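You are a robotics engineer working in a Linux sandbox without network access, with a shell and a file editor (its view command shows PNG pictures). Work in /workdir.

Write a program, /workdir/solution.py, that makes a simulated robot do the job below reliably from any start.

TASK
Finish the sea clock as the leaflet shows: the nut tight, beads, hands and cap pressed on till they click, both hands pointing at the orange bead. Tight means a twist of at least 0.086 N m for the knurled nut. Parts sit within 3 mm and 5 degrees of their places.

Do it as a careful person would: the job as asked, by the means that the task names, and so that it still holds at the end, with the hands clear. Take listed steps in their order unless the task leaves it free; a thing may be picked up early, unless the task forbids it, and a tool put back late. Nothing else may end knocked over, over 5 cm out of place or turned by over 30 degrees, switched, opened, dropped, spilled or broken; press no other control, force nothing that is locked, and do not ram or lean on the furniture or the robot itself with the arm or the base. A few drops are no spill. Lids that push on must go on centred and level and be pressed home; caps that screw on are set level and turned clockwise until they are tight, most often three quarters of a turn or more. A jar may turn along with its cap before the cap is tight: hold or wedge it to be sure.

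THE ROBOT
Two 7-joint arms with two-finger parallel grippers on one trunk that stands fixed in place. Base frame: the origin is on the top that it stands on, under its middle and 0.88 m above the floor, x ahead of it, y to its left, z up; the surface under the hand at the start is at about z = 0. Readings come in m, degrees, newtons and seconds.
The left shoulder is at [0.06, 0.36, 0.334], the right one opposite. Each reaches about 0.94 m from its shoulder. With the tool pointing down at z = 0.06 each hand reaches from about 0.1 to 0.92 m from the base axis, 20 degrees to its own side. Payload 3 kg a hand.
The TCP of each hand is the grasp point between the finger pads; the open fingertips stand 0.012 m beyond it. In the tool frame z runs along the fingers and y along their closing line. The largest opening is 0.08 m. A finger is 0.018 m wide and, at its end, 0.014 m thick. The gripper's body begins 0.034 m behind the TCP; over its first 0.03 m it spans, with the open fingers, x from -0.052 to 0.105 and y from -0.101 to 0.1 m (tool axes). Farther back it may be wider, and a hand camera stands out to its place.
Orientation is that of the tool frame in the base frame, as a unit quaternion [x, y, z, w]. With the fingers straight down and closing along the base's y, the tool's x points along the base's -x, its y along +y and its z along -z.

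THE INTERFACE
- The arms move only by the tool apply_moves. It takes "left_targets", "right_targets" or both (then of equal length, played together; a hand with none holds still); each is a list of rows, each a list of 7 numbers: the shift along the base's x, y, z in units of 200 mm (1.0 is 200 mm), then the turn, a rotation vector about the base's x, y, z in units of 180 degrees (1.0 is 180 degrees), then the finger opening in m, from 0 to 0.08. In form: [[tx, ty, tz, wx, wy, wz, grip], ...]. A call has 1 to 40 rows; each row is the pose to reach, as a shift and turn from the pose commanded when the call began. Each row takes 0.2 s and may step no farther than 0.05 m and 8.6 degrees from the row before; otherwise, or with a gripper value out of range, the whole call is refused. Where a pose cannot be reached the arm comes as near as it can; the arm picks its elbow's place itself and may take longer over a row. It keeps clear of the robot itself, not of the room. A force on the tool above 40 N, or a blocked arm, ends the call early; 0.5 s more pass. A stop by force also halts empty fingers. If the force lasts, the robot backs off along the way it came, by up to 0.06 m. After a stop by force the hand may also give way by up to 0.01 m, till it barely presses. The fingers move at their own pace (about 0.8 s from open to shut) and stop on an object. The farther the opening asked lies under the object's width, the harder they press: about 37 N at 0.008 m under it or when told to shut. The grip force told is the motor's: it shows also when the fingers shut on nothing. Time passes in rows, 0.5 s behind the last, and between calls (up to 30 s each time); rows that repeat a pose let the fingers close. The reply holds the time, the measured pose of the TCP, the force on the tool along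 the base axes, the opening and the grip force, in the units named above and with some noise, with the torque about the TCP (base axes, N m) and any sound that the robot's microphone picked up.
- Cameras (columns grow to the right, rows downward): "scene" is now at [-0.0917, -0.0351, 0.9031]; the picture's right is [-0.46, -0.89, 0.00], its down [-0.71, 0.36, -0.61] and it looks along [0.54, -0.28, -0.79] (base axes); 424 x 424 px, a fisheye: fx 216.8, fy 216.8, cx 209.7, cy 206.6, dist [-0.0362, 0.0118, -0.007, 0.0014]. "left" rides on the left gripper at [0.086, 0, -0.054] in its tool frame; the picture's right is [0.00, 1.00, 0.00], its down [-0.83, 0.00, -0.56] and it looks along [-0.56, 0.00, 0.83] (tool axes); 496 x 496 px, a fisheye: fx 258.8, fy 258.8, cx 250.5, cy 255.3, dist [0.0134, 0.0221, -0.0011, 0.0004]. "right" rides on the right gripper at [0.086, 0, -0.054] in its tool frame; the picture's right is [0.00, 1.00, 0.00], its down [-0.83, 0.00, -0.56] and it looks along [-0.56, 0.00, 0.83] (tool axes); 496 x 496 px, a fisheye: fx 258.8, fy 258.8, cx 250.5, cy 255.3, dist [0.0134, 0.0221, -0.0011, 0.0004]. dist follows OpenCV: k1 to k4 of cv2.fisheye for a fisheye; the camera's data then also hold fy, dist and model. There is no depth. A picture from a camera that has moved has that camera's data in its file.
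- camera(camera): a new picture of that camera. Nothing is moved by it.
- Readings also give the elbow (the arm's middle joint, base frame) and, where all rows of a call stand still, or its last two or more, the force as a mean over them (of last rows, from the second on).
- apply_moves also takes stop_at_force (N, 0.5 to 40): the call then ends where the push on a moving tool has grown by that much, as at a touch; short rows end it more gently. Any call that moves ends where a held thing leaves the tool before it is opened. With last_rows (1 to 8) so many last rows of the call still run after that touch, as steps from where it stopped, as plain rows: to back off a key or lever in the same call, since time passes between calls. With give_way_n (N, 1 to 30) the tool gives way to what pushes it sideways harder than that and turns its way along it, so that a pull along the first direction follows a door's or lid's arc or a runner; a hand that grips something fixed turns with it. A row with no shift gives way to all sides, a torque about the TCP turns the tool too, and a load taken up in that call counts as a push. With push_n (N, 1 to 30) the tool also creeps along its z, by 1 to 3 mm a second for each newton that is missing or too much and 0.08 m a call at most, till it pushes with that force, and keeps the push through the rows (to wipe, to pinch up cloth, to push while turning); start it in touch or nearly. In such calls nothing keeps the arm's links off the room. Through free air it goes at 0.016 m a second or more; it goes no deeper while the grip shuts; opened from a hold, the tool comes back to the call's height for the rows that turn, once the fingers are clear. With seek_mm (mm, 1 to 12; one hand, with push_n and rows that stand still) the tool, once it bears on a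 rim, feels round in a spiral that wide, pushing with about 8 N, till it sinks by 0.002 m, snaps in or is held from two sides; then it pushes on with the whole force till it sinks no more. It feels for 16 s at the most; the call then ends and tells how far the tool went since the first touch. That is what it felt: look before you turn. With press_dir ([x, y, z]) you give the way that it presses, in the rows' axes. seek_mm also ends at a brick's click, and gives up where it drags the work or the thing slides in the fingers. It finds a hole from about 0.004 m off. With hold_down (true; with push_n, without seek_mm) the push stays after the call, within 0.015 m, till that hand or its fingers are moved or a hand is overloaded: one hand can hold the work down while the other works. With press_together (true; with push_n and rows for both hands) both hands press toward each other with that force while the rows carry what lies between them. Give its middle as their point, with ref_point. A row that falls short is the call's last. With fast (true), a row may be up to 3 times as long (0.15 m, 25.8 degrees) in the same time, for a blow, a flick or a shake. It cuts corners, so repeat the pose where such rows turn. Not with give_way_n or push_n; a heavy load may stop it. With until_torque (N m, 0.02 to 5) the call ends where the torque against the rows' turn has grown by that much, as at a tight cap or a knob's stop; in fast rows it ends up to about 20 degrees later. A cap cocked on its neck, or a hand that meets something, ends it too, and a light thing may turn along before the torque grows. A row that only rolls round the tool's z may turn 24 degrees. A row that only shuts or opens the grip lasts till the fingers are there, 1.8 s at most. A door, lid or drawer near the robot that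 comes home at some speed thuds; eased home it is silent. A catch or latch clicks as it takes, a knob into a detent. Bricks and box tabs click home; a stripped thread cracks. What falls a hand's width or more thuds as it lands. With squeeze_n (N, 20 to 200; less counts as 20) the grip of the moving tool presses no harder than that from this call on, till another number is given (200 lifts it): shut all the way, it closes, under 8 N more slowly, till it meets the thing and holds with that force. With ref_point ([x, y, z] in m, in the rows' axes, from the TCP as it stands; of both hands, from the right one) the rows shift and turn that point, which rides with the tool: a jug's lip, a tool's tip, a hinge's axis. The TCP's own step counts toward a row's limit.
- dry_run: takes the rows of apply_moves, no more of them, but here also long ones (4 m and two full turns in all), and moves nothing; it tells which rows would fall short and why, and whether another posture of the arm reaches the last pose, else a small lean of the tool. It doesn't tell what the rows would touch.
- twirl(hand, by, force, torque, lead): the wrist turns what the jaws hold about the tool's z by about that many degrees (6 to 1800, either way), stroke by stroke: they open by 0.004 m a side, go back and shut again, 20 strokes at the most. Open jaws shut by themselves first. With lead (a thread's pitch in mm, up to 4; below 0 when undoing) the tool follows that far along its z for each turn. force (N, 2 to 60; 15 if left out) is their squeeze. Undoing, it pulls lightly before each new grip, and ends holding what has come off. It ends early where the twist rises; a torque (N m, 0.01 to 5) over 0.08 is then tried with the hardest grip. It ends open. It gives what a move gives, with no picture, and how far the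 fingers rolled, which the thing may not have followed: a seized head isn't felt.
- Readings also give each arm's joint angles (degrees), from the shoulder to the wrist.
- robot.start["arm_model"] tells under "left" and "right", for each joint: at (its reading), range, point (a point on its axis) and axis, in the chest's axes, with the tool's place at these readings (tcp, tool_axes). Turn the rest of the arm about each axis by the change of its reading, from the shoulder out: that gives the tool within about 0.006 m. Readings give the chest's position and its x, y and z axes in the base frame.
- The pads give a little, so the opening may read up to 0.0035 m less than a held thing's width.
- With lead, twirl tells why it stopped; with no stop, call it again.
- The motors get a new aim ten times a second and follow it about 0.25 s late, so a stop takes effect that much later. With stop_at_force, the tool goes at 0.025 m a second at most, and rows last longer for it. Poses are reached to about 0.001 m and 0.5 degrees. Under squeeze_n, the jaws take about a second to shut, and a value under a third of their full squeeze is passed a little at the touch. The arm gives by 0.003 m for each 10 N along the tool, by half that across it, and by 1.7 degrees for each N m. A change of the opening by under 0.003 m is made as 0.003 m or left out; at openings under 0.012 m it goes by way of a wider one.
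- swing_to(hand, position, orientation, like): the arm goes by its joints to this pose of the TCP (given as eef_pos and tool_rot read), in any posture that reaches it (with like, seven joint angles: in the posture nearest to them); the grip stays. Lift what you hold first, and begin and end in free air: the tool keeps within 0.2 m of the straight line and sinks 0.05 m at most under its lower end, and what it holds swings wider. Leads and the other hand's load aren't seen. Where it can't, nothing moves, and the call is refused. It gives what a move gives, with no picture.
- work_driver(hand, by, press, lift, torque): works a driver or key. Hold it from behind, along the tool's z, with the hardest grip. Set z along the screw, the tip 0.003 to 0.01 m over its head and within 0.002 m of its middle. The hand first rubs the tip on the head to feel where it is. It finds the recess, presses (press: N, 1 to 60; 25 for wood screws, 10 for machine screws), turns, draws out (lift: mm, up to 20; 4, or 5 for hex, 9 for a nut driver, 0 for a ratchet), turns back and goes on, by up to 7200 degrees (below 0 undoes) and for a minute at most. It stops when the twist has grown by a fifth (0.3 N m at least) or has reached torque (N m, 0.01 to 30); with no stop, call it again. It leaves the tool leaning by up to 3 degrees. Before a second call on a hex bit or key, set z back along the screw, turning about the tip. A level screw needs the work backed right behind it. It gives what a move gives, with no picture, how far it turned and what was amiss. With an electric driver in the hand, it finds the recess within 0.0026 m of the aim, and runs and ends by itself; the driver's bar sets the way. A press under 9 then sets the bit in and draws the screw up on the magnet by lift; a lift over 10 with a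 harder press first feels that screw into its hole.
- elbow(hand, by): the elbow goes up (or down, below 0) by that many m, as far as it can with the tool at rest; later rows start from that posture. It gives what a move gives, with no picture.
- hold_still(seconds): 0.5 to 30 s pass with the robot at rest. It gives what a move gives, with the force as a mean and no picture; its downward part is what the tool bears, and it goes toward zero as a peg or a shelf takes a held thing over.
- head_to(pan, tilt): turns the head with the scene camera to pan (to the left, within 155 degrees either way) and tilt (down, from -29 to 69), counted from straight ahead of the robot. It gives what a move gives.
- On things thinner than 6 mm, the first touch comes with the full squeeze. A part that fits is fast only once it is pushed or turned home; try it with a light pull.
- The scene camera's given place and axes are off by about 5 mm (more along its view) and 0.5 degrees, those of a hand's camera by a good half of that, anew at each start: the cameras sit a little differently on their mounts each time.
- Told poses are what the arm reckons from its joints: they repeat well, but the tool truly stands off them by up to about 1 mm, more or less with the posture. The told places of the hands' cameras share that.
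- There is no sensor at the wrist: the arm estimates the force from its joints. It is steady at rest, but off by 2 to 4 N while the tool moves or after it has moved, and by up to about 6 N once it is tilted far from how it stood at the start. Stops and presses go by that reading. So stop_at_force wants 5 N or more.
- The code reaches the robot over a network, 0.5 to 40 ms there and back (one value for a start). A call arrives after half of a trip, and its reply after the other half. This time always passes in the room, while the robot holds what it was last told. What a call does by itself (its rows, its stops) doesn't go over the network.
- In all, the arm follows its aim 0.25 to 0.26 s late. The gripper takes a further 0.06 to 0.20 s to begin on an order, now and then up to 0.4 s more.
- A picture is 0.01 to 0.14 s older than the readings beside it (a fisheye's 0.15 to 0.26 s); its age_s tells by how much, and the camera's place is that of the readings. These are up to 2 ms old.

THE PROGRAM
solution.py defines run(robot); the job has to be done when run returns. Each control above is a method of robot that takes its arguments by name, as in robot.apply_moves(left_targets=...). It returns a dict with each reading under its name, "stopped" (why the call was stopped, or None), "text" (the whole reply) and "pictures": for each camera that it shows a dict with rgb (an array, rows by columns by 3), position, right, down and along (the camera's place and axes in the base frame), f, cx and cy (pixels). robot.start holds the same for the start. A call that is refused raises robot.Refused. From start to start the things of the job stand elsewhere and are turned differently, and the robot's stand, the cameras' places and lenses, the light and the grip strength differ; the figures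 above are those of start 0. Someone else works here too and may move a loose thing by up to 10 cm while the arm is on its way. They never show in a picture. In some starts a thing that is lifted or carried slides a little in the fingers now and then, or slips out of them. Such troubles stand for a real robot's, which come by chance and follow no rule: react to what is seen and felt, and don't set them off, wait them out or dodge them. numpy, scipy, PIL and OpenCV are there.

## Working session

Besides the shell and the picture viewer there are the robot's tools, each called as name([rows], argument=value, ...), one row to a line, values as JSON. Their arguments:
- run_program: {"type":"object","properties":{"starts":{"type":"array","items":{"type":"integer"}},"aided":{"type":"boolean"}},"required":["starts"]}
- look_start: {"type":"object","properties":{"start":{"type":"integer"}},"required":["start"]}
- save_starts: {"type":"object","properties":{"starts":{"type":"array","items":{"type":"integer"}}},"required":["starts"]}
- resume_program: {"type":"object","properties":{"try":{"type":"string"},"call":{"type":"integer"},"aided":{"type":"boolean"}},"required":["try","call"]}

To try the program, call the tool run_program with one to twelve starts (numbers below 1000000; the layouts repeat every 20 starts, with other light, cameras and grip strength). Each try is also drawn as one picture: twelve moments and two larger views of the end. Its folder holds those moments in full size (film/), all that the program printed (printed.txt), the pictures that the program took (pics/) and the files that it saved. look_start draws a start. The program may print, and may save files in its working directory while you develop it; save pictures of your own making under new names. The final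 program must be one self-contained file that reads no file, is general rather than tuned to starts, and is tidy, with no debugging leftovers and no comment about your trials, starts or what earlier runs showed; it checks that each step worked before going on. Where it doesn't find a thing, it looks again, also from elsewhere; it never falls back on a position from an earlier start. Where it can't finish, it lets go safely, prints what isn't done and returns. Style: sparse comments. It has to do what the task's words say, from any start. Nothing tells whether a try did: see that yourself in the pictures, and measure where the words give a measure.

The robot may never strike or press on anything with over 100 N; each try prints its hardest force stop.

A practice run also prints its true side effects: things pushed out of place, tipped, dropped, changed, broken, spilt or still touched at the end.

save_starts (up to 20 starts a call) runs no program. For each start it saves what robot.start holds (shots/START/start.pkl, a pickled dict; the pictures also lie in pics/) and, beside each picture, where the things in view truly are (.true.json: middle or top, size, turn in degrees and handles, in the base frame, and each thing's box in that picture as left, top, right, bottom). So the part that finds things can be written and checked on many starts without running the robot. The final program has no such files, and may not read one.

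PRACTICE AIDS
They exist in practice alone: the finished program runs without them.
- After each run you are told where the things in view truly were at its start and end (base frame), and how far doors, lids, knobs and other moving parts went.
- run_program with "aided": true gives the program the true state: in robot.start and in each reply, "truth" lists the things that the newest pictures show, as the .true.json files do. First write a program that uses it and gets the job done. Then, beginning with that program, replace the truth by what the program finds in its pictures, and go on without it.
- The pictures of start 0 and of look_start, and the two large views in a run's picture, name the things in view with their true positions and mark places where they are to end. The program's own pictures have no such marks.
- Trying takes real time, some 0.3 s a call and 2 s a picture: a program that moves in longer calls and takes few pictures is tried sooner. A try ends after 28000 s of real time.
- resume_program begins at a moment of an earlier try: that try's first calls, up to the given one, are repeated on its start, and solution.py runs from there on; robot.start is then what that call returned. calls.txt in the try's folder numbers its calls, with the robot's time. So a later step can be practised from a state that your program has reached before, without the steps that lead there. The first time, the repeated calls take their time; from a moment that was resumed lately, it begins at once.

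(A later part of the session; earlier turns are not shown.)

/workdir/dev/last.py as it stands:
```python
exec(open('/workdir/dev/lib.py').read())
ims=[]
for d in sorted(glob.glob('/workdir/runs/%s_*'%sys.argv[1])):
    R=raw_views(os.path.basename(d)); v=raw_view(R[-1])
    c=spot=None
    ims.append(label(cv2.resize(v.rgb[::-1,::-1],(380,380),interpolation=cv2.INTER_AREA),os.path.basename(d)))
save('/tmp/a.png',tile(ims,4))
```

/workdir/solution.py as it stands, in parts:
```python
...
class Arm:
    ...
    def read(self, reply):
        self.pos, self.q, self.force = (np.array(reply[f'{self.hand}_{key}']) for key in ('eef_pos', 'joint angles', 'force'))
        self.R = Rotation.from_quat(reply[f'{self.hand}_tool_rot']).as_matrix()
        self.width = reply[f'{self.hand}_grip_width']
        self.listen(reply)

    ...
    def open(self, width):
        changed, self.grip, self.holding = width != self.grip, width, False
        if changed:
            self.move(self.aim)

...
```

View /tmp/a.png

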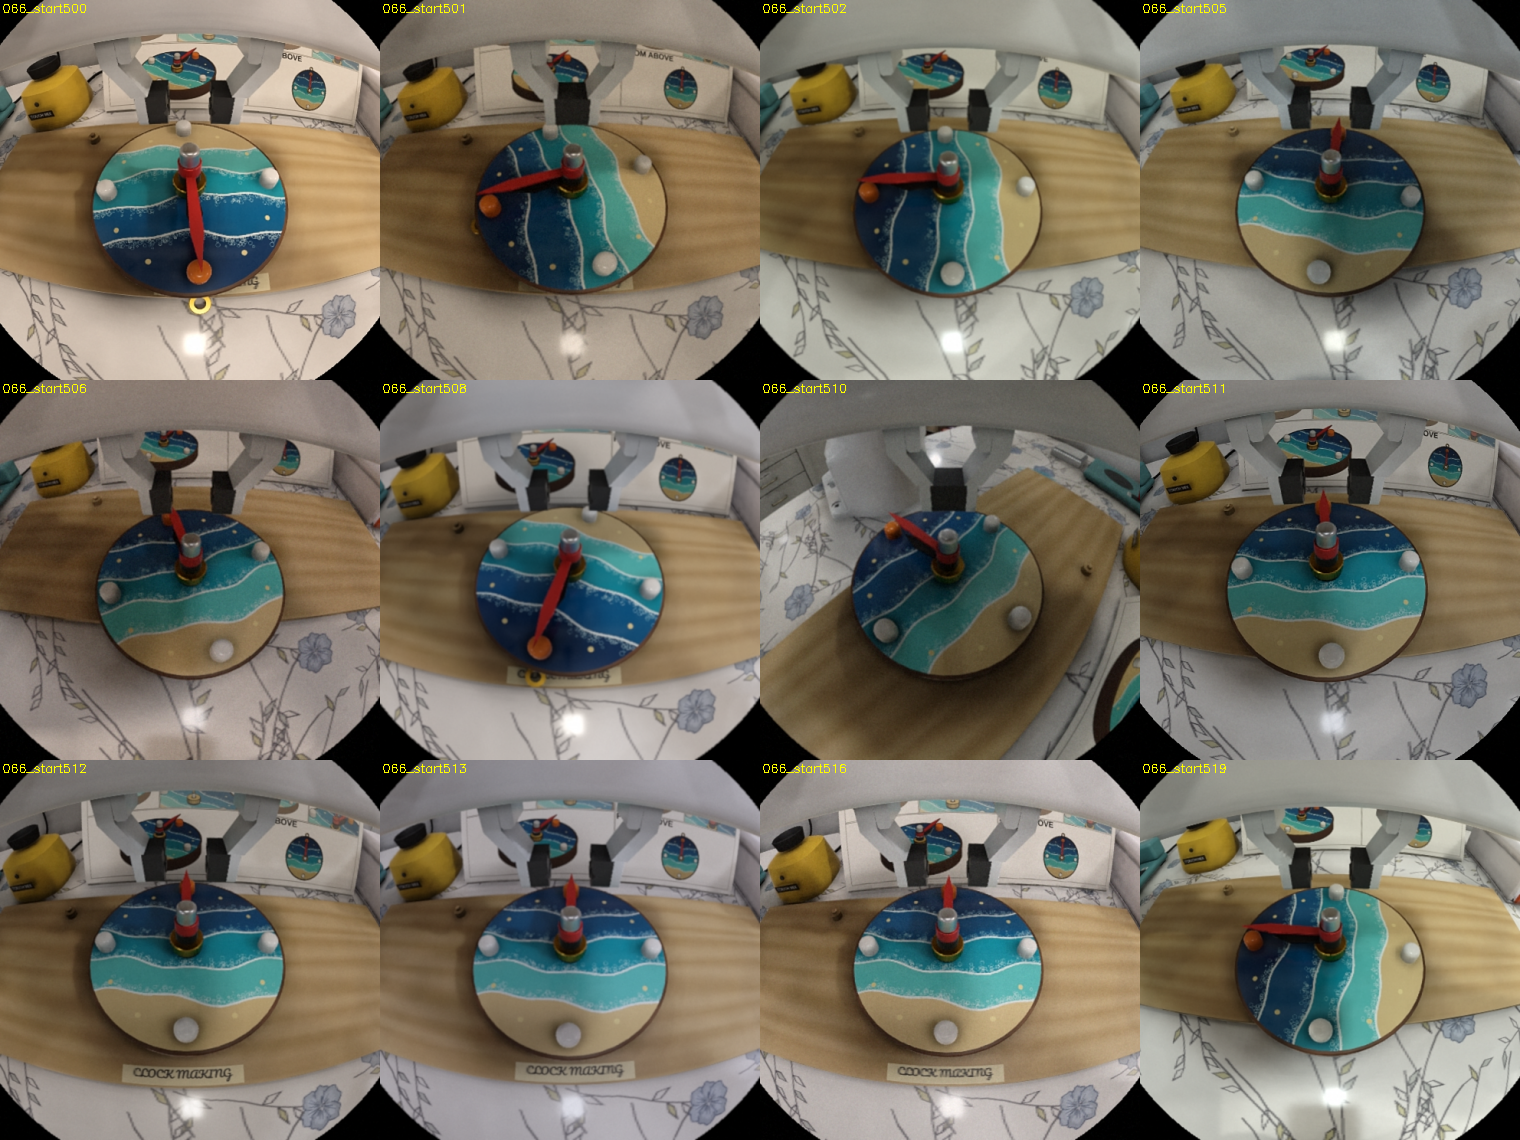

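View /workdir/runs/066_start510/film.png

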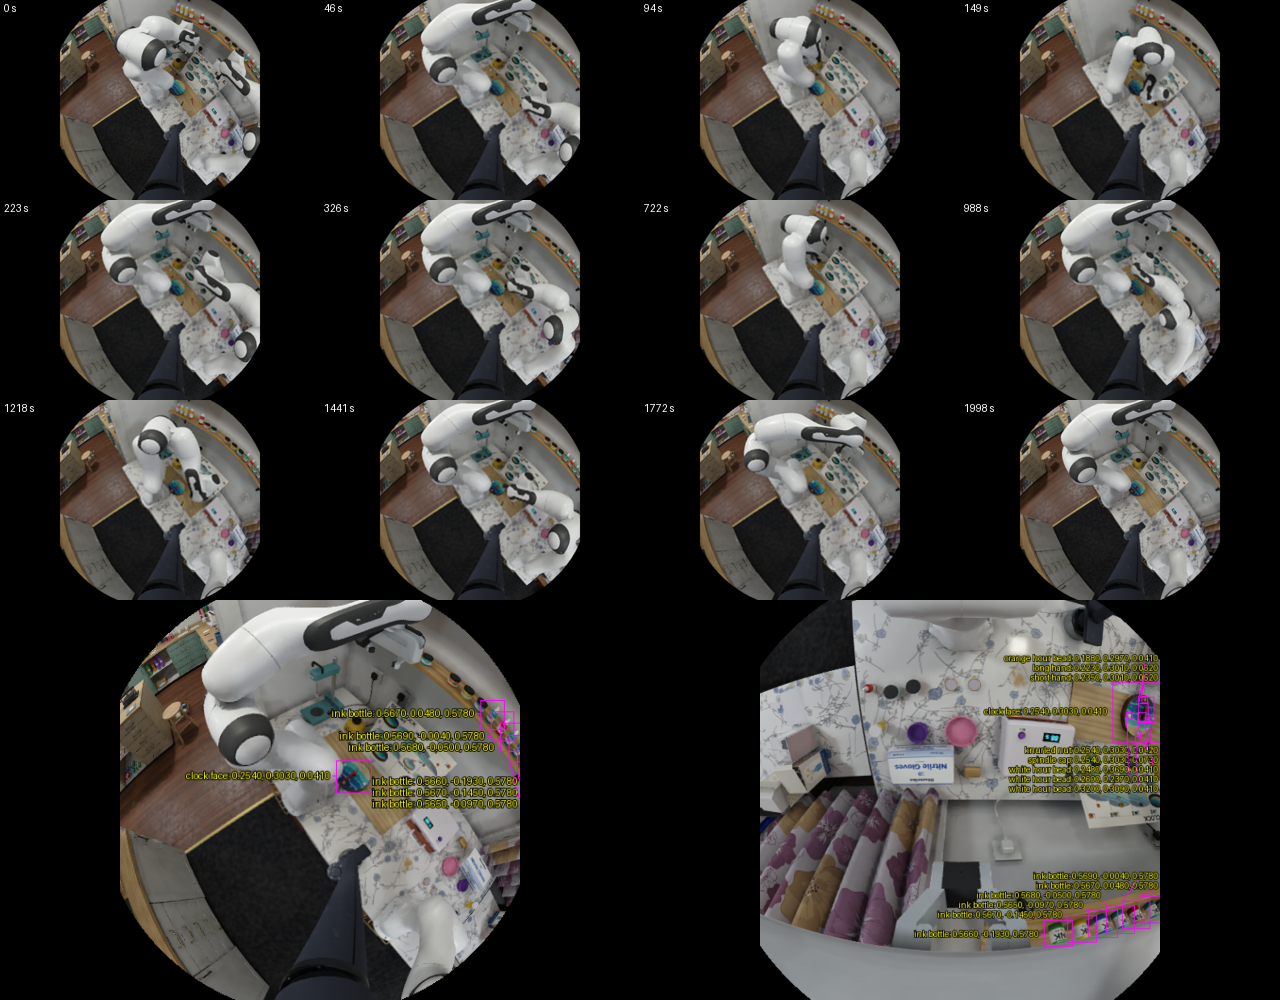

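run_program(starts=[503,504,507,509,514,515,517,518])

```text
start 503: the program ran to its end; ended at 970 s after 566 calls; force stops 0; side effects: none; picture: runs/067_start503/film.png
truly, at the start (base frame, m): clock face middle [0.289, 0.04, 0.041], turned -90.0 degrees; washer middle [0.353, 0.175, 0.019], turned -90.0 degrees; knurled nut middle [0.272, 0.169, 0.014], turned -54.0 degrees; short hand middle [0.333, -0.086, 0.014], turned 25.0 degrees; long hand middle [0.336, -0.197, 0.014], turned -76.0 degrees; spindle cap middle [0.22, -0.239, 0.015], turned 86.0 degrees; orange hour bead middle [0.353, 0.295, 0.015], turned -90.0 degrees; white hour bead middle [0.368, 0.241, 0.015], turned 81.0 degrees; white hour bead middle [0.189, 0.286, 0.015], turned -103.0 degrees; white hour bead middle [0.218, 0.216, 0.015], turned 12.0 degrees; resin stirrer head middle [0.396, 0.5, 0.299], slid to 0.0 (shut 0.0, open 0.11); sea clock leaflet middle [0.527, -0.02, 0.133], turned -92.0 degrees; resin stirrer plug middle [0.673, 0.4, 0.24], turned -90.0 degrees; resin stirrer paddle middle [0.348, 0.5, 0.184], turned to 0.0 degrees (shut 0.0, open 360.0); paint shaker plug middle [0.673, 0.2, 0.24], turned -90.0 degrees; paint shaker rubber cup middle [0.453, 0.28, 0.082], slid to -0.0 (shut 0.0, open 0.004)
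truly, at the end (base frame, m): clock face middle [0.282, 0.04, 0.041], turned -89.0 degrees; knurled nut middle [0.282, 0.04, 0.042], turned -19.0 degrees; short hand middle [0.301, 0.04, 0.052], turned -89.0 degrees; long hand middle [0.313, 0.04, 0.062], turned -89.0 degrees; spindle cap middle [0.282, 0.04, 0.073], turned 75.0 degrees; orange hour bead middle [0.348, 0.04, 0.041], turned -34.0 degrees; white hour bead middle [0.283, -0.026, 0.041], turned -29.0 degrees; white hour bead middle [0.281, 0.106, 0.041], turned -136.0 degrees; white hour bead middle [0.216, 0.039, 0.041], turned -99.0 degrees; ink bottle middle [0.565, -0.347, 0.578], turned -108.0 degrees; ink bottle middle [0.567, -0.395, 0.578], turned -112.0 degrees; ink bottle middle [0.568, -0.3, 0.578], turned -110.0 degrees; ink bottle middle [0.567, -0.443, 0.578], turned -91.0 degrees; ink bottle middle [0.569, -0.253, 0.578], turned -58.0 degrees; ink bottle middle [0.567, -0.202, 0.578], turned -100.0 degrees; resin stirrer head middle [0.396, 0.5, 0.299], slid to 0.0 (shut 0.0, open 0.11)
truly, parts that move: resin stirrer head slides from 0 (shut) to 110 (open) mm: 0 at the start, 0 to 0 on the way, 0 at the end; resin stirrer paddle turns from 0 (shut) to 360 (open) degrees: 0 at the start, 0 to 0 on the way, 0 at the end; paint shaker rubber cup slides from 0 (shut) to 4 (open) mm: -0 at the start, -0 to -0 on the way, -0 at the end; resin stirrer power switch turns from 0 (shut) to 40 (open) degrees: -0 at the start, -0 to -0 on the way, -0 at the end; ultraviolet lamp tray slides from 0 (shut) to 130 (open) mm: 0 at the start, 0 to 0 on the way, 0 at the end; ultraviolet lamp start button slides from 0 (shut) to 3 (open) mm: -0 at the start, -0 to -0 on the way, -0 at the end
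nut: it slipped out of the fingers
white bead at 9 o'clock: it slipped out of the fingers
The clock is finished.

start 504: the program ran to its end; ended at 965 s after 540 calls; force stops 0; side effects: none; picture: runs/067_start504/film.png
truly, at the start (base frame, m): clock face middle [0.23, -0.007, 0.041], turned -21.0 degrees; washer middle [0.353, 0.125, 0.019], turned -90.0 degrees; knurled nut middle [0.276, 0.14, 0.014], turned -19.0 degrees; short hand middle [0.178, -0.172, 0.014], turned 49.0 degrees; long hand middle [0.228, -0.22, 0.014], turned 87.0 degrees; orange hour bead middle [0.307, 0.289, 0.006], turned 107.0 degrees; white hour bead middle [0.333, 0.18, 0.015], turned 168.0 degrees; white hour bead middle [0.195, 0.275, 0.015], turned -167.0 degrees; white hour bead middle [0.202, 0.194, 0.015], turned 98.0 degrees; resin stirrer head middle [0.396, 0.45, 0.299], slid to 0.0 (shut 0.0, open 0.11); resin stirrer paddle middle [0.348, 0.45, 0.184], turned to 0.0 degrees (shut 0.0, open 360.0); sea clock leaflet middle [0.53, -0.081, 0.133], turned -90.0 degrees; paint shaker rubber cup middle [0.453, 0.23, 0.082], slid to -0.0 (shut 0.0, open 0.004); resin stirrer power switch middle [0.399, 0.398, 0.035], turned to -0.0 degrees (shut 0.0, open 40.0); paint shaker middle [0.453, 0.23, 0.035], turned -90.0 degrees; resin stirrer middle [0.383, 0.45, 0.185], turned -90.0 degrees
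truly, at the end (base frame, m): clock face middle [0.235, -0.009, 0.041], turned -23.0 degrees; knurled nut middle [0.235, -0.009, 0.042], turned -22.0 degrees; short hand middle [0.243, 0.009, 0.052], turned -23.0 degrees; long hand middle [0.247, 0.02, 0.062], turned -23.0 degrees; spindle cap middle [0.235, -0.009, 0.073], turned 64.0 degrees; orange hour bead middle [0.261, 0.052, 0.041], turned -73.0 degrees; white hour bead middle [0.209, -0.069, 0.041], turned 8.0 degrees; white hour bead middle [0.175, 0.017, 0.041], turned -155.0 degrees; white hour bead middle [0.296, -0.035, 0.041], turned 118.0 degrees; ink bottle middle [0.565, -0.397, 0.578], turned -108.0 degrees; ink bottle middle [0.568, -0.35, 0.578], turned -110.0 degrees; ink bottle middle [0.569, -0.303, 0.578], turned -58.0 degrees; ink bottle middle [0.567, -0.445, 0.578], turned -112.0 degrees; ink bottle middle [0.567, -0.252, 0.578], turned -100.0 degrees; ink bottle middle [0.567, -0.493, 0.578], turned -91.0 degrees; resin stirrer head middle [0.396, 0.45, 0.299], slid to 0.0 (shut 0.0, open 0.11)
truly, parts that move: resin stirrer head slides from 0 (shut) to 110 (open) mm: 0 at the start, 0 to 0 on the way, 0 at the end; resin stirrer paddle turns from 0 (shut) to 360 (open) degrees: 0 at the start, 0 to 0 on the way, 0 at the end; paint shaker rubber cup slides from 0 (shut) to 4 (open) mm: -0 at the start, -0 to -0 on the way, -0 at the end; resin stirrer power switch turns from 0 (shut) to 40 (open) degrees: -0 at the start, -0 to -0 on the way, -0 at the end; resin bench first stack first drawer slides from 0 (shut) to 380 (open) mm: 0 at the start, 0 to 0 on the way, 0 at the end; ultraviolet lamp tray slides from 0 (shut) to 130 (open) mm: 0 at the start, 0 to 0 on the way, 0 at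 the end; ultraviolet lamp start button slides from 0 (shut) to 3 (open) mm: -0 at the start, -0 to -0 on the way, -0 at the end
nut: it is no longer there
The clock is finished.

start 507: the program ran to its end; ended at 760 s after 410 calls; force stops 0; side effects: none; picture: runs/067_start507/film.png
truly, at the start (base frame, m): clock face middle [0.248, -0.003, 0.041], turned -92.0 degrees; washer middle [0.318, 0.129, 0.019], turned -92.0 degrees; knurled nut middle [0.254, 0.147, 0.014], turned -66.0 degrees; short hand middle [0.228, -0.124, 0.014], turned 98.0 degrees; long hand middle [0.28, -0.19, 0.014], turned -92.0 degrees; spindle cap middle [0.224, -0.229, 0.015], turned -71.0 degrees; orange hour bead middle [0.301, 0.271, 0.015], turned -101.0 degrees; white hour bead middle [0.31, 0.187, 0.015], turned -103.0 degrees; white hour bead middle [0.196, 0.285, 0.015], turned 169.0 degrees; white hour bead middle [0.215, 0.247, 0.015], turned -38.0 degrees; resin stirrer head middle [0.396, 0.45, 0.299], slid to 0.0 (shut 0.0, open 0.11); resin stirrer paddle middle [0.348, 0.45, 0.184], turned to 0.0 degrees (shut 0.0, open 360.0); sea clock leaflet middle [0.51, -0.067, 0.133], turned -88.0 degrees; resin stirrer plug middle [0.673, 0.35, 0.24], turned -90.0 degrees; paint shaker plug middle [0.673, 0.15, 0.24], turned -90.0 degrees; paint shaker rubber cup middle [0.453, 0.23, 0.082], slid to -0.0 (shut 0.0, open 0.004)
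truly, at the end (base frame, m): clock face middle [0.245, -0.005, 0.041], turned -90.0 degrees; washer middle [0.245, -0.005, 0.036], turned -90.0 degrees; knurled nut middle [0.245, -0.005, 0.042], turned -94.0 degrees; short hand middle [0.264, -0.004, 0.052], turned -88.0 degrees; long hand middle [0.276, -0.005, 0.062], turned -89.0 degrees; spindle cap middle [0.245, -0.005, 0.073], turned -158.0 degrees; orange hour bead middle [0.311, -0.005, 0.041], turned -98.0 degrees; white hour bead middle [0.179, -0.005, 0.041], turned 65.0 degrees; white hour bead middle [0.245, 0.061, 0.041], turned 82.0 degrees; white hour bead middle [0.245, -0.071, 0.041], turned 31.0 degrees; ink bottle middle [0.565, -0.397, 0.578], turned -108.0 degrees; ink bottle middle [0.568, -0.35, 0.578], turned -110.0 degrees; ink bottle middle [0.569, -0.303, 0.578], turned -58.0 degrees; ink bottle middle [0.567, -0.445, 0.578], turned -112.0 degrees; ink bottle middle [0.567, -0.252, 0.578], turned -100.0 degrees; resin stirrer head middle [0.396, 0.45, 0.299], slid to 0.0 (shut 0.0, open 0.11)
truly, parts that move: resin stirrer head slides from 0 (shut) to 110 (open) mm: 0 at the start, 0 to 0 on the way, 0 at the end; resin stirrer paddle turns from 0 (shut) to 360 (open) degrees: 0 at the start, 0 to 0 on the way, 0 at the end; paint shaker rubber cup slides from 0 (shut) to 4 (open) mm: -0 at the start, -0 to -0 on the way, -0 at the end; resin bench first stack first drawer slides from 0 (shut) to 380 (open) mm: 0 at the start, 0 to 0 on the way, 0 at the end; resin stirrer power switch turns from 0 (shut) to 40 (open) degrees: -0 at the start, -0 to -0 on the way, -0 at the end; ultraviolet lamp tray slides from 0 (shut) to 130 (open) mm: 0 at the start, 0 to 0 on the way, 0 at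 the end; ultraviolet lamp start button slides from 0 (shut) to 3 (open) mm: -0 at the start, -0 to -0 on the way, -0 at the end
The clock is finished.

start 509: the program ran to its end; ended at 731 s after 422 calls; force stops 0; side effects: none; picture: runs/067_start509/film.png
truly, at the start (base frame, m): clock face middle [0.271, -0.042, 0.041], turned -179.0 degrees; washer middle [0.353, 0.075, 0.019], turned -90.0 degrees; knurled nut middle [0.281, 0.076, 0.014], turned 22.0 degrees; short hand middle [0.263, -0.187, 0.014], turned -117.0 degrees; long hand middle [0.328, -0.245, 0.014], turned -90.0 degrees; spindle cap middle [0.21, -0.299, 0.015], turned 30.0 degrees; orange hour bead middle [0.325, 0.221, 0.015], turned 9.0 degrees; white hour bead middle [0.353, 0.137, 0.015], turned -90.0 degrees; white hour bead middle [0.209, 0.195, 0.015], turned -111.0 degrees; white hour bead middle [0.255, 0.115, 0.015], turned 18.0 degrees; resin stirrer head middle [0.396, 0.4, 0.299], slid to 0.0 (shut 0.0, open 0.11); sea clock leaflet middle [0.505, -0.12, 0.133], turned -90.0 degrees; resin stirrer paddle middle [0.348, 0.4, 0.184], turned to 0.0 degrees (shut 0.0, open 360.0); resin stirrer plug middle [0.673, 0.3, 0.24], turned -90.0 degrees; paint shaker rubber cup middle [0.453, 0.18, 0.082], slid to -0.0 (shut 0.0, open 0.004); paint shaker plug middle [0.673, 0.1, 0.24], turned -90.0 degrees
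truly, at the end (base frame, m): clock face middle [0.27, -0.044, 0.041], turned -178.0 degrees; knurled nut middle [0.27, -0.044, 0.042], turned -19.0 degrees; short hand middle [0.271, -0.063, 0.052], turned -177.0 degrees; long hand middle [0.272, -0.075, 0.062], turned -178.0 degrees; spindle cap middle [0.27, -0.044, 0.073], turned -67.0 degrees; orange hour bead middle [0.272, -0.11, 0.041], turned -38.0 degrees; white hour bead middle [0.336, -0.042, 0.041], turned -45.0 degrees; white hour bead middle [0.269, 0.022, 0.041], turned 29.0 degrees; white hour bead middle [0.205, -0.046, 0.041], turned -88.0 degrees; ink bottle middle [0.569, -0.354, 0.578], turned -58.0 degrees; ink bottle middle [0.568, -0.4, 0.578], turned -110.0 degrees; ink bottle middle [0.567, -0.302, 0.578], turned -100.0 degrees; ink bottle middle [0.565, -0.447, 0.578], turned -108.0 degrees; ink bottle middle [0.566, -0.543, 0.578], turned -91.0 degrees; resin stirrer head middle [0.396, 0.4, 0.299], slid to 0.0 (shut 0.0, open 0.11); resin stirrer paddle middle [0.348, 0.4, 0.184], turned to 0.0 degrees (shut 0.0, open 360.0)
truly, parts that move: resin stirrer head slides from 0 (shut) to 110 (open) mm: 0 at the start, 0 to 0 on the way, 0 at the end; resin stirrer paddle turns from 0 (shut) to 360 (open) degrees: 0 at the start, 0 to 0 on the way, 0 at the end; paint shaker rubber cup slides from 0 (shut) to 4 (open) mm: -0 at the start, -0 to -0 on the way, -0 at the end; resin bench first stack first drawer slides from 0 (shut) to 380 (open) mm: 0 at the start, 0 to 0 on the way, 0 at the end; resin stirrer power switch turns from 0 (shut) to 40 (open) degrees: -0 at the start, -0 to -0 on the way, -0 at the end; ultraviolet lamp tray slides from 0 (shut) to 130 (open) mm: 0 at the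 start, 0 to 0 on the way, 0 at the end; ultraviolet lamp start button slides from 0 (shut) to 3 (open) mm: -0 at the start, -0 to -0 on the way, -0 at the end
cap: it is no longer there
The clock is finished.

start 514: the program ran to its end; ended at 721 s after 402 calls; force stops 0; side effects: none; picture: runs/067_start514/film.png
truly, at the start (base frame, m): clock face middle [0.245, -0.002, 0.041], turned -176.0 degrees; washer middle [0.345, 0.125, 0.019], turned -90.0 degrees; knurled nut middle [0.275, 0.151, 0.014], turned 80.0 degrees; short hand middle [0.216, -0.179, 0.014], turned -111.0 degrees; long hand middle [0.317, -0.195, 0.014], turned -90.0 degrees; orange hour bead middle [0.363, 0.268, 0.015], turned 42.0 degrees; white hour bead middle [0.345, 0.187, 0.015], turned -90.0 degrees; white hour bead middle [0.199, 0.239, 0.015], turned 24.0 degrees; white hour bead middle [0.254, 0.207, 0.015], turned 100.0 degrees; resin stirrer head middle [0.396, 0.45, 0.299], slid to 0.0 (shut 0.0, open 0.11); sea clock leaflet middle [0.509, -0.069, 0.133], turned -95.0 degrees; resin stirrer paddle middle [0.348, 0.45, 0.184], turned to 0.0 degrees (shut 0.0, open 360.0); resin stirrer plug middle [0.673, 0.35, 0.24], turned -90.0 degrees; paint shaker plug middle [0.673, 0.15, 0.24], turned -90.0 degrees; paint shaker rubber cup middle [0.453, 0.23, 0.082], slid to -0.0 (shut 0.0, open 0.004); paint shaker cord middle [0.627, 0.167, 0.062]
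truly, at the end (base frame, m): clock face middle [0.247, -0.002, 0.041], turned -176.0 degrees; knurled nut middle [0.247, -0.002, 0.042], turned 71.0 degrees; short hand middle [0.248, -0.021, 0.052], turned -177.0 degrees; long hand middle [0.249, -0.033, 0.062], turned -176.0 degrees; spindle cap middle [0.247, -0.002, 0.073], turned 27.0 degrees; orange hour bead middle [0.252, -0.068, 0.041], turned -8.0 degrees; white hour bead middle [0.313, 0.002, 0.041], turned -39.0 degrees; white hour bead middle [0.243, 0.064, 0.041], turned 41.0 degrees; white hour bead middle [0.181, -0.007, 0.041], turned 40.0 degrees; ink bottle middle [0.565, -0.397, 0.578], turned -108.0 degrees; ink bottle middle [0.568, -0.35, 0.578], turned -110.0 degrees; ink bottle middle [0.569, -0.303, 0.578], turned -58.0 degrees; ink bottle middle [0.567, -0.445, 0.578], turned -112.0 degrees; ink bottle middle [0.567, -0.252, 0.578], turned -100.0 degrees; resin stirrer head middle [0.396, 0.45, 0.299], slid to 0.0 (shut 0.0, open 0.11); resin stirrer paddle middle [0.348, 0.45, 0.184], turned to 0.0 degrees (shut 0.0, open 360.0)
truly, parts that move: resin stirrer head slides from 0 (shut) to 110 (open) mm: 0 at the start, 0 to 0 on the way, 0 at the end; resin stirrer paddle turns from 0 (shut) to 360 (open) degrees: 0 at the start, 0 to 0 on the way, 0 at the end; paint shaker rubber cup slides from 0 (shut) to 4 (open) mm: -0 at the start, -0 to -0 on the way, -0 at the end; resin bench first stack first drawer slides from 0 (shut) to 380 (open) mm: 0 at the start, 0 to 0 on the way, 0 at the end; resin stirrer power switch turns from 0 (shut) to 40 (open) degrees: -0 at the start, -0 to -0 on the way, -0 at the end; ultraviolet lamp tray slides from 0 (shut) to 130 (open) mm: 0 at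 the start, 0 to 0 on the way, 0 at the end; ultraviolet lamp start button slides from 0 (shut) to 3 (open) mm: -0 at the start, -0 to -0 on the way, -0 at the end
The clock is finished.

start 515: the program ran to its end; ended at 1030 s after 573 calls; force stops 0; side effects: none; picture: runs/067_start515/film.png
truly, at the start (base frame, m): clock face middle [0.289, -0.01, 0.041], turned -90.0 degrees; washer middle [0.353, 0.125, 0.019], turned -90.0 degrees; knurled nut middle [0.284, 0.126, 0.014], turned -93.0 degrees; short hand middle [0.188, -0.144, 0.014], turned 65.0 degrees; long hand middle [0.31, -0.222, 0.014], turned 99.0 degrees; spindle cap middle [0.236, -0.255, 0.015], turned -153.0 degrees; orange hour bead middle [0.353, 0.245, 0.015], turned -90.0 degrees; white hour bead middle [0.361, 0.173, 0.015], turned -169.0 degrees; white hour bead middle [0.222, 0.223, 0.015], turned -146.0 degrees; white hour bead middle [0.176, 0.159, 0.006], turned 107.0 degrees; resin stirrer head middle [0.396, 0.45, 0.299], slid to 0.0 (shut 0.0, open 0.11); resin stirrer plug middle [0.673, 0.35, 0.24], turned -90.0 degrees; paint shaker rubber cup middle [0.453, 0.23, 0.082], slid to -0.0 (shut 0.0, open 0.004); resin stirrer paddle middle [0.348, 0.45, 0.184], turned to 0.0 degrees (shut 0.0, open 360.0); paint shaker plug middle [0.673, 0.15, 0.24], turned -90.0 degrees; sea clock leaflet middle [0.524, -0.077, 0.133], turned -92.0 degrees
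truly, at the end (base frame, m): clock face middle [0.289, -0.012, 0.041], turned -91.0 degrees; knurled nut middle [0.289, -0.012, 0.042], turned -80.0 degrees; short hand middle [0.308, -0.012, 0.052], turned -92.0 degrees; long hand middle [0.32, -0.012, 0.062], turned -91.0 degrees; spindle cap middle [0.289, -0.012, 0.073], turned -144.0 degrees; orange hour bead middle [0.355, -0.013, 0.041], turned -39.0 degrees; white hour bead middle [0.223, -0.01, 0.041], turned -9.0 degrees; white hour bead middle [0.287, -0.078, 0.041], turned -125.0 degrees; white hour bead middle [0.29, 0.054, 0.041], turned 151.0 degrees; ink bottle middle [0.565, -0.397, 0.578], turned -108.0 degrees; ink bottle middle [0.568, -0.35, 0.578], turned -110.0 degrees; ink bottle middle [0.569, -0.303, 0.578], turned -58.0 degrees; ink bottle middle [0.567, -0.445, 0.578], turned -112.0 degrees; ink bottle middle [0.567, -0.252, 0.578], turned -100.0 degrees; resin stirrer head middle [0.396, 0.45, 0.299], slid to 0.0 (shut 0.0, open 0.11); resin stirrer paddle middle [0.348, 0.45, 0.184], turned to 0.0 degrees (shut 0.0, open 360.0)
truly, parts that move: resin stirrer head slides from 0 (shut) to 110 (open) mm: 0 at the start, 0 to 0 on the way, 0 at the end; paint shaker rubber cup slides from 0 (shut) to 4 (open) mm: -0 at the start, -0 to -0 on the way, -0 at the end; resin stirrer paddle turns from 0 (shut) to 360 (open) degrees: 0 at the start, 0 to 0 on the way, 0 at the end; resin bench first stack first drawer slides from 0 (shut) to 380 (open) mm: 0 at the start, 0 to 0 on the way, 0 at the end; resin stirrer power switch turns from 0 (shut) to 40 (open) degrees: -0 at the start, -0 to -0 on the way, -0 at the end; ultraviolet lamp tray slides from 0 (shut) to 130 (open) mm: 0 at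 the start, 0 to 0 on the way, 0 at the end; ultraviolet lamp start button slides from 0 (shut) to 3 (open) mm: -0 at the start, -0 to -0 on the way, -0 at the end
white bead at 9 o'clock: the fingers shut on nothing
white bead at 9 o'clock: something is under the fingers
The clock is finished.

start 517: the program ran to its end; ended at 782 s after 438 calls; force stops 1, the hardest at 40 N; side effects: none; picture: runs/067_start517/film.png
truly, at the start (base frame, m): clock face middle [0.282, 0.053, 0.041], turned -89.0 degrees; washer middle [0.344, 0.189, 0.019], turned -89.0 degrees; knurled nut middle [0.266, 0.172, 0.014], turned -126.0 degrees; short hand middle [0.289, -0.069, 0.014], turned 120.0 degrees; long hand middle [0.323, -0.131, 0.014], turned -89.0 degrees; orange hour bead middle [0.343, 0.309, 0.015], turned -89.0 degrees; white hour bead middle [0.331, 0.247, 0.015], turned 13.0 degrees; white hour bead middle [0.248, 0.333, 0.015], turned -19.0 degrees; white hour bead middle [0.217, 0.278, 0.015], turned 93.0 degrees; resin stirrer head middle [0.396, 0.5, 0.299], slid to 0.0 (shut 0.0, open 0.11); resin stirrer plug middle [0.673, 0.4, 0.24], turned -90.0 degrees; sea clock leaflet middle [0.522, -0.017, 0.133], turned -91.0 degrees; resin stirrer paddle middle [0.348, 0.5, 0.184], turned to 0.0 degrees (shut 0.0, open 360.0); paint shaker plug middle [0.673, 0.2, 0.24], turned -90.0 degrees; ink bottle middle [0.567, -0.202, 0.578], turned -100.0 degrees; paint shaker rubber cup middle [0.453, 0.28, 0.082], slid to -0.0 (shut 0.0, open 0.004)
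truly, at the end (base frame, m): clock face middle [0.278, 0.052, 0.041], turned -92.0 degrees; knurled nut middle [0.278, 0.052, 0.042], turned -66.0 degrees; short hand middle [0.297, 0.051, 0.052], turned -92.0 degrees; long hand middle [0.309, 0.051, 0.062], turned -91.0 degrees; spindle cap middle [0.278, 0.052, 0.073], turned -83.0 degrees; orange hour bead middle [0.344, 0.05, 0.041], turned -39.0 degrees; white hour bead middle [0.276, -0.014, 0.041], turned -96.0 degrees; white hour bead middle [0.281, 0.118, 0.041], turned 81.0 degrees; white hour bead middle [0.212, 0.055, 0.041], turned 37.0 degrees; ink bottle middle [0.565, -0.347, 0.578], turned -108.0 degrees; ink bottle middle [0.567, -0.395, 0.578], turned -112.0 degrees; ink bottle middle [0.568, -0.3, 0.578], turned -110.0 degrees; ink bottle middle [0.569, -0.254, 0.578], turned -58.0 degrees; ink bottle middle [0.567, -0.202, 0.578], turned -100.0 degrees; resin stirrer head middle [0.396, 0.5, 0.299], slid to 0.0 (shut 0.0, open 0.11)
truly, parts that move: resin stirrer head slides from 0 (shut) to 110 (open) mm: 0 at the start, 0 to 0 on the way, 0 at the end; resin stirrer paddle turns from 0 (shut) to 360 (open) degrees: 0 at the start, 0 to 0 on the way, 0 at the end; paint shaker rubber cup slides from 0 (shut) to 4 (open) mm: -0 at the start, -0 to -0 on the way, -0 at the end; resin stirrer power switch turns from 0 (shut) to 40 (open) degrees: -0 at the start, -0 to -0 on the way, -0 at the end; ultraviolet lamp tray slides from 0 (shut) to 130 (open) mm: 0 at the start, 0 to 0 on the way, 0 at the end; ultraviolet lamp start button slides from 0 (shut) to 3 (open) mm: -0 at the start, -0 to -0 on the way, -0 at the end
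The right arm was stopped near [0.278 0.052 0.072]: stopped in row 3 (right hand): the force on the tool passed its limit at 40 N (the readings are from after the stop); the commanded pose is now the measured one
The clock is finished.

start 518: the program ran to its end; ended at 1018 s after 540 calls; force stops 0; side effects: none; picture: runs/067_start518/film.png
truly, at the start (base frame, m): clock face middle [0.289, -0.01, 0.041], turned -90.0 degrees; washer middle [0.353, 0.125, 0.019], turned -90.0 degrees; knurled nut middle [0.272, 0.106, 0.014], turned 167.0 degrees; short hand middle [0.286, -0.145, 0.014], turned -25.0 degrees; long hand middle [0.328, -0.195, 0.014], turned -90.0 degrees; spindle cap middle [0.177, -0.301, 0.006], turned 127.0 degrees; orange hour bead middle [0.332, 0.29, 0.006], turned -151.0 degrees; white hour bead middle [0.327, 0.205, 0.015], turned -17.0 degrees; white hour bead middle [0.209, 0.247, 0.015], turned -76.0 degrees; white hour bead middle [0.221, 0.208, 0.015], turned 45.0 degrees; resin stirrer head middle [0.396, 0.45, 0.299], slid to 0.0 (shut 0.0, open 0.11); resin stirrer paddle middle [0.348, 0.45, 0.184], turned to 0.0 degrees (shut 0.0, open 360.0); ink bottle middle [0.567, -0.252, 0.578], turned -100.0 degrees; sea clock leaflet middle [0.522, -0.071, 0.133], turned -91.0 degrees; ink bottle middle [0.569, -0.304, 0.578], turned -58.0 degrees; paint shaker rubber cup middle [0.453, 0.23, 0.082], slid to -0.0 (shut 0.0, open 0.004)
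truly, at the end (base frame, m): clock face middle [0.288, -0.01, 0.041], turned -98.0 degrees; knurled nut middle [0.288, -0.01, 0.042], turned 94.0 degrees; short hand middle [0.307, -0.012, 0.052], turned -98.0 degrees; long hand middle [0.318, -0.014, 0.062], turned -98.0 degrees; spindle cap middle [0.288, -0.01, 0.073], turned -32.0 degrees; orange hour bead middle [0.353, -0.018, 0.041], turned 124.0 degrees; white hour bead middle [0.279, -0.075, 0.041], turned -152.0 degrees; white hour bead middle [0.297, 0.056, 0.041], turned -126.0 degrees; white hour bead middle [0.222, -0.001, 0.041], turned -105.0 degrees; ink bottle middle [0.565, -0.397, 0.578], turned -108.0 degrees; ink bottle middle [0.568, -0.35, 0.578], turned -110.0 degrees; ink bottle middle [0.569, -0.304, 0.578], turned -58.0 degrees; ink bottle middle [0.567, -0.445, 0.578], turned -112.0 degrees; ink bottle middle [0.567, -0.252, 0.578], turned -100.0 degrees; ink bottle middle [0.566, -0.493, 0.578], turned -91.0 degrees; resin stirrer head middle [0.396, 0.45, 0.299], slid to 0.0 (shut 0.0, open 0.11)
truly, parts that move: resin stirrer head slides from 0 (shut) to 110 (open) mm: 0 at the start, 0 to 0 on the way, 0 at the end; resin stirrer paddle turns from 0 (shut) to 360 (open) degrees: 0 at the start, 0 to 0 on the way, 0 at the end; paint shaker rubber cup slides from 0 (shut) to 4 (open) mm: -0 at the start, -0 to -0 on the way, -0 at the end; resin bench first stack first drawer slides from 0 (shut) to 380 (open) mm: 0 at the start, 0 to 0 on the way, 0 at the end; resin stirrer power switch turns from 0 (shut) to 40 (open) degrees: -0 at the start, -0 to -0 on the way, -0 at the end; ultraviolet lamp tray slides from 0 (shut) to 130 (open) mm: 0 at the start, 0 to 0 on the way,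 0 at the end; ultraviolet lamp start button slides from 0 (shut) to 3 (open) mm: -0 at the start, -0 to -0 on the way, -0 at the end
white bead at 9 o'clock: it slipped out of the fingers
cap: the fingers shut on nothing
The clock is finished.
```

```bash
cd /workdir && md5sum solution.py dev/final_v4.py && python dev/last.py 067 && ls && wc -l solution.py
```

```text
6d4e2d757ddf2fba5daaddc731266e73  solution.py
6d4e2d757ddf2fba5daaddc731266e73  dev/final_v4.py
build.sh
dev
final.sh
log.txt
pics
runs
shots
solution.py
src
start0
1602 solution.py
```

View /tmp/a.png

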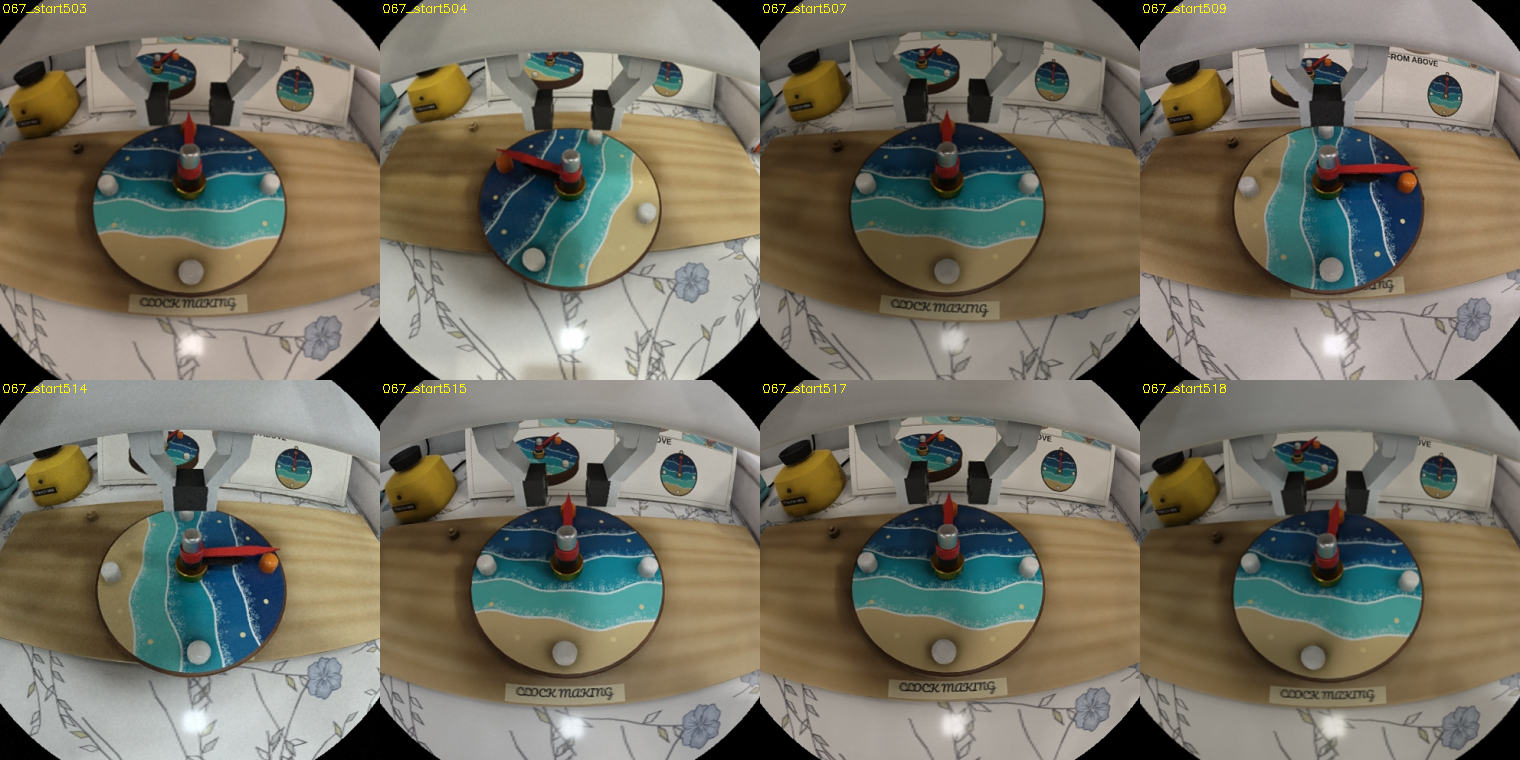

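```bash
cd /workdir && ls runs | tail -5; ls runs/067* | head -40; d=$(ls -d runs/067*/*517* 2>/dev/null | head -1); echo $d; ls $d; cat $d/printed.txt | head -60; grep -n -i "force" $d/calls.txt | head -20
```

```text
067_start509
067_start514
067_start515
067_start517
067_start518
runs/067_start503:
calls.txt
film
film.png
pics
printed.txt
solution.py

runs/067_start504:
calls.txt
film
film.png
pics
printed.txt
solution.py

runs/067_start507:
calls.txt
film
film.png
pics
printed.txt
solution.py

runs/067_start509:
calls.txt
film
film.png
pics
printed.txt
solution.py

runs/067_start514:
calls.txt
film
film.png
pics
printed.txt
solution.py


build.sh
dev
final.sh
log.txt
pics
runs
shots
solution.py
src
start0cat: /printed.txt: No such file or directory
grep: /calls.txt: No such file or directory
```

```bash
cd /workdir && d=runs/067_start517; cat $d/printed.txt | head -60; echo ----; wc -l $d/calls.txt; grep -n -i -E "stop|40" $d/calls.txt | cut -c1-260 | head -60
```

```text
The right arm was stopped near [0.278 0.052 0.072]: stopped in row 3 (right hand): the force on the tool passed its limit at 40 N (the readings are from after the stop); the commanded pose is now the measured one
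The clock is finished.
----
436 runs/067_start517/calls.txt
37:37 40.3 s swing_to
38:38 40.6 s camera
40:40 42.1 s camera
140:140 377.3 s apply_moves
155:155 402.4 s swing_to
156:156 402.7 s camera
157:157 406.4 s swing_to
177:177 440.7 s apply_moves
240:240 524.3 s apply_moves
311:311 640.6 s swing_to
312:312 640.6 s dry_run
340:340 673.6 s dry_run
400:400 737.1 s swing_to
401:401 737.4 s camera
402:402 741.2 s swing_to
403:403 744.1 s swing_to
404:404 747.2 s swing_to
405:405 747.5 s camera
406:406 749.2 s swing_to
407:407 749.5 s camera
408:408 751.7 s swing_to
409:409 752.0 s camera
```

```bash
cd /workdir && grep -n -E "open\(|np\.load|pickle|truth|imwrite|\.save\(|start [0-9]|TODO|DEBUG|debug" solution.py | head; grep -n "#" solution.py | head -60; python -c "import ast;ast.parse(open('solution.py').read());print('ok')"
```

```text
852:    def open(self, width):
1170:        arm.open(0.08)
1212:                    arm.open(0.08)
1229:                arm.open(0.08)
1333:        arm.open(grasp.gape)
1362:        self.arm.open(self.held.opening)
1454:        arm.open(opening)
1575:        arm.open(max(arm.grip, 0.03))
318:# Room left to the things round the board, in its axes.
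319:# Boxes: x from, x to, y from, y to, height, rise along x. Posts: x, y, radius, height.
528:# On level ground a part stands, or lies on its side or its shoulder; against an edge it may lean any way.
756:GIVE = 0.0003  # m for each newton along the tool; half of that across it
953:# A hand's hub is eight-sided: it keeps its direction in the fingers only when it is taken by its flats.
955:# In a tight corner the hand may stand off the part along its closing line, and a finger draws the part in.
1305:LOOSE = {WASHER: 0.003, NUT: 0.006}  # m over its seat at which a part that is no push fit is let go
1306:TWIST = 0.14  # N m
1339:        # Glare can hide a part from close by: one that is found again where it was missed is there.
ok
```

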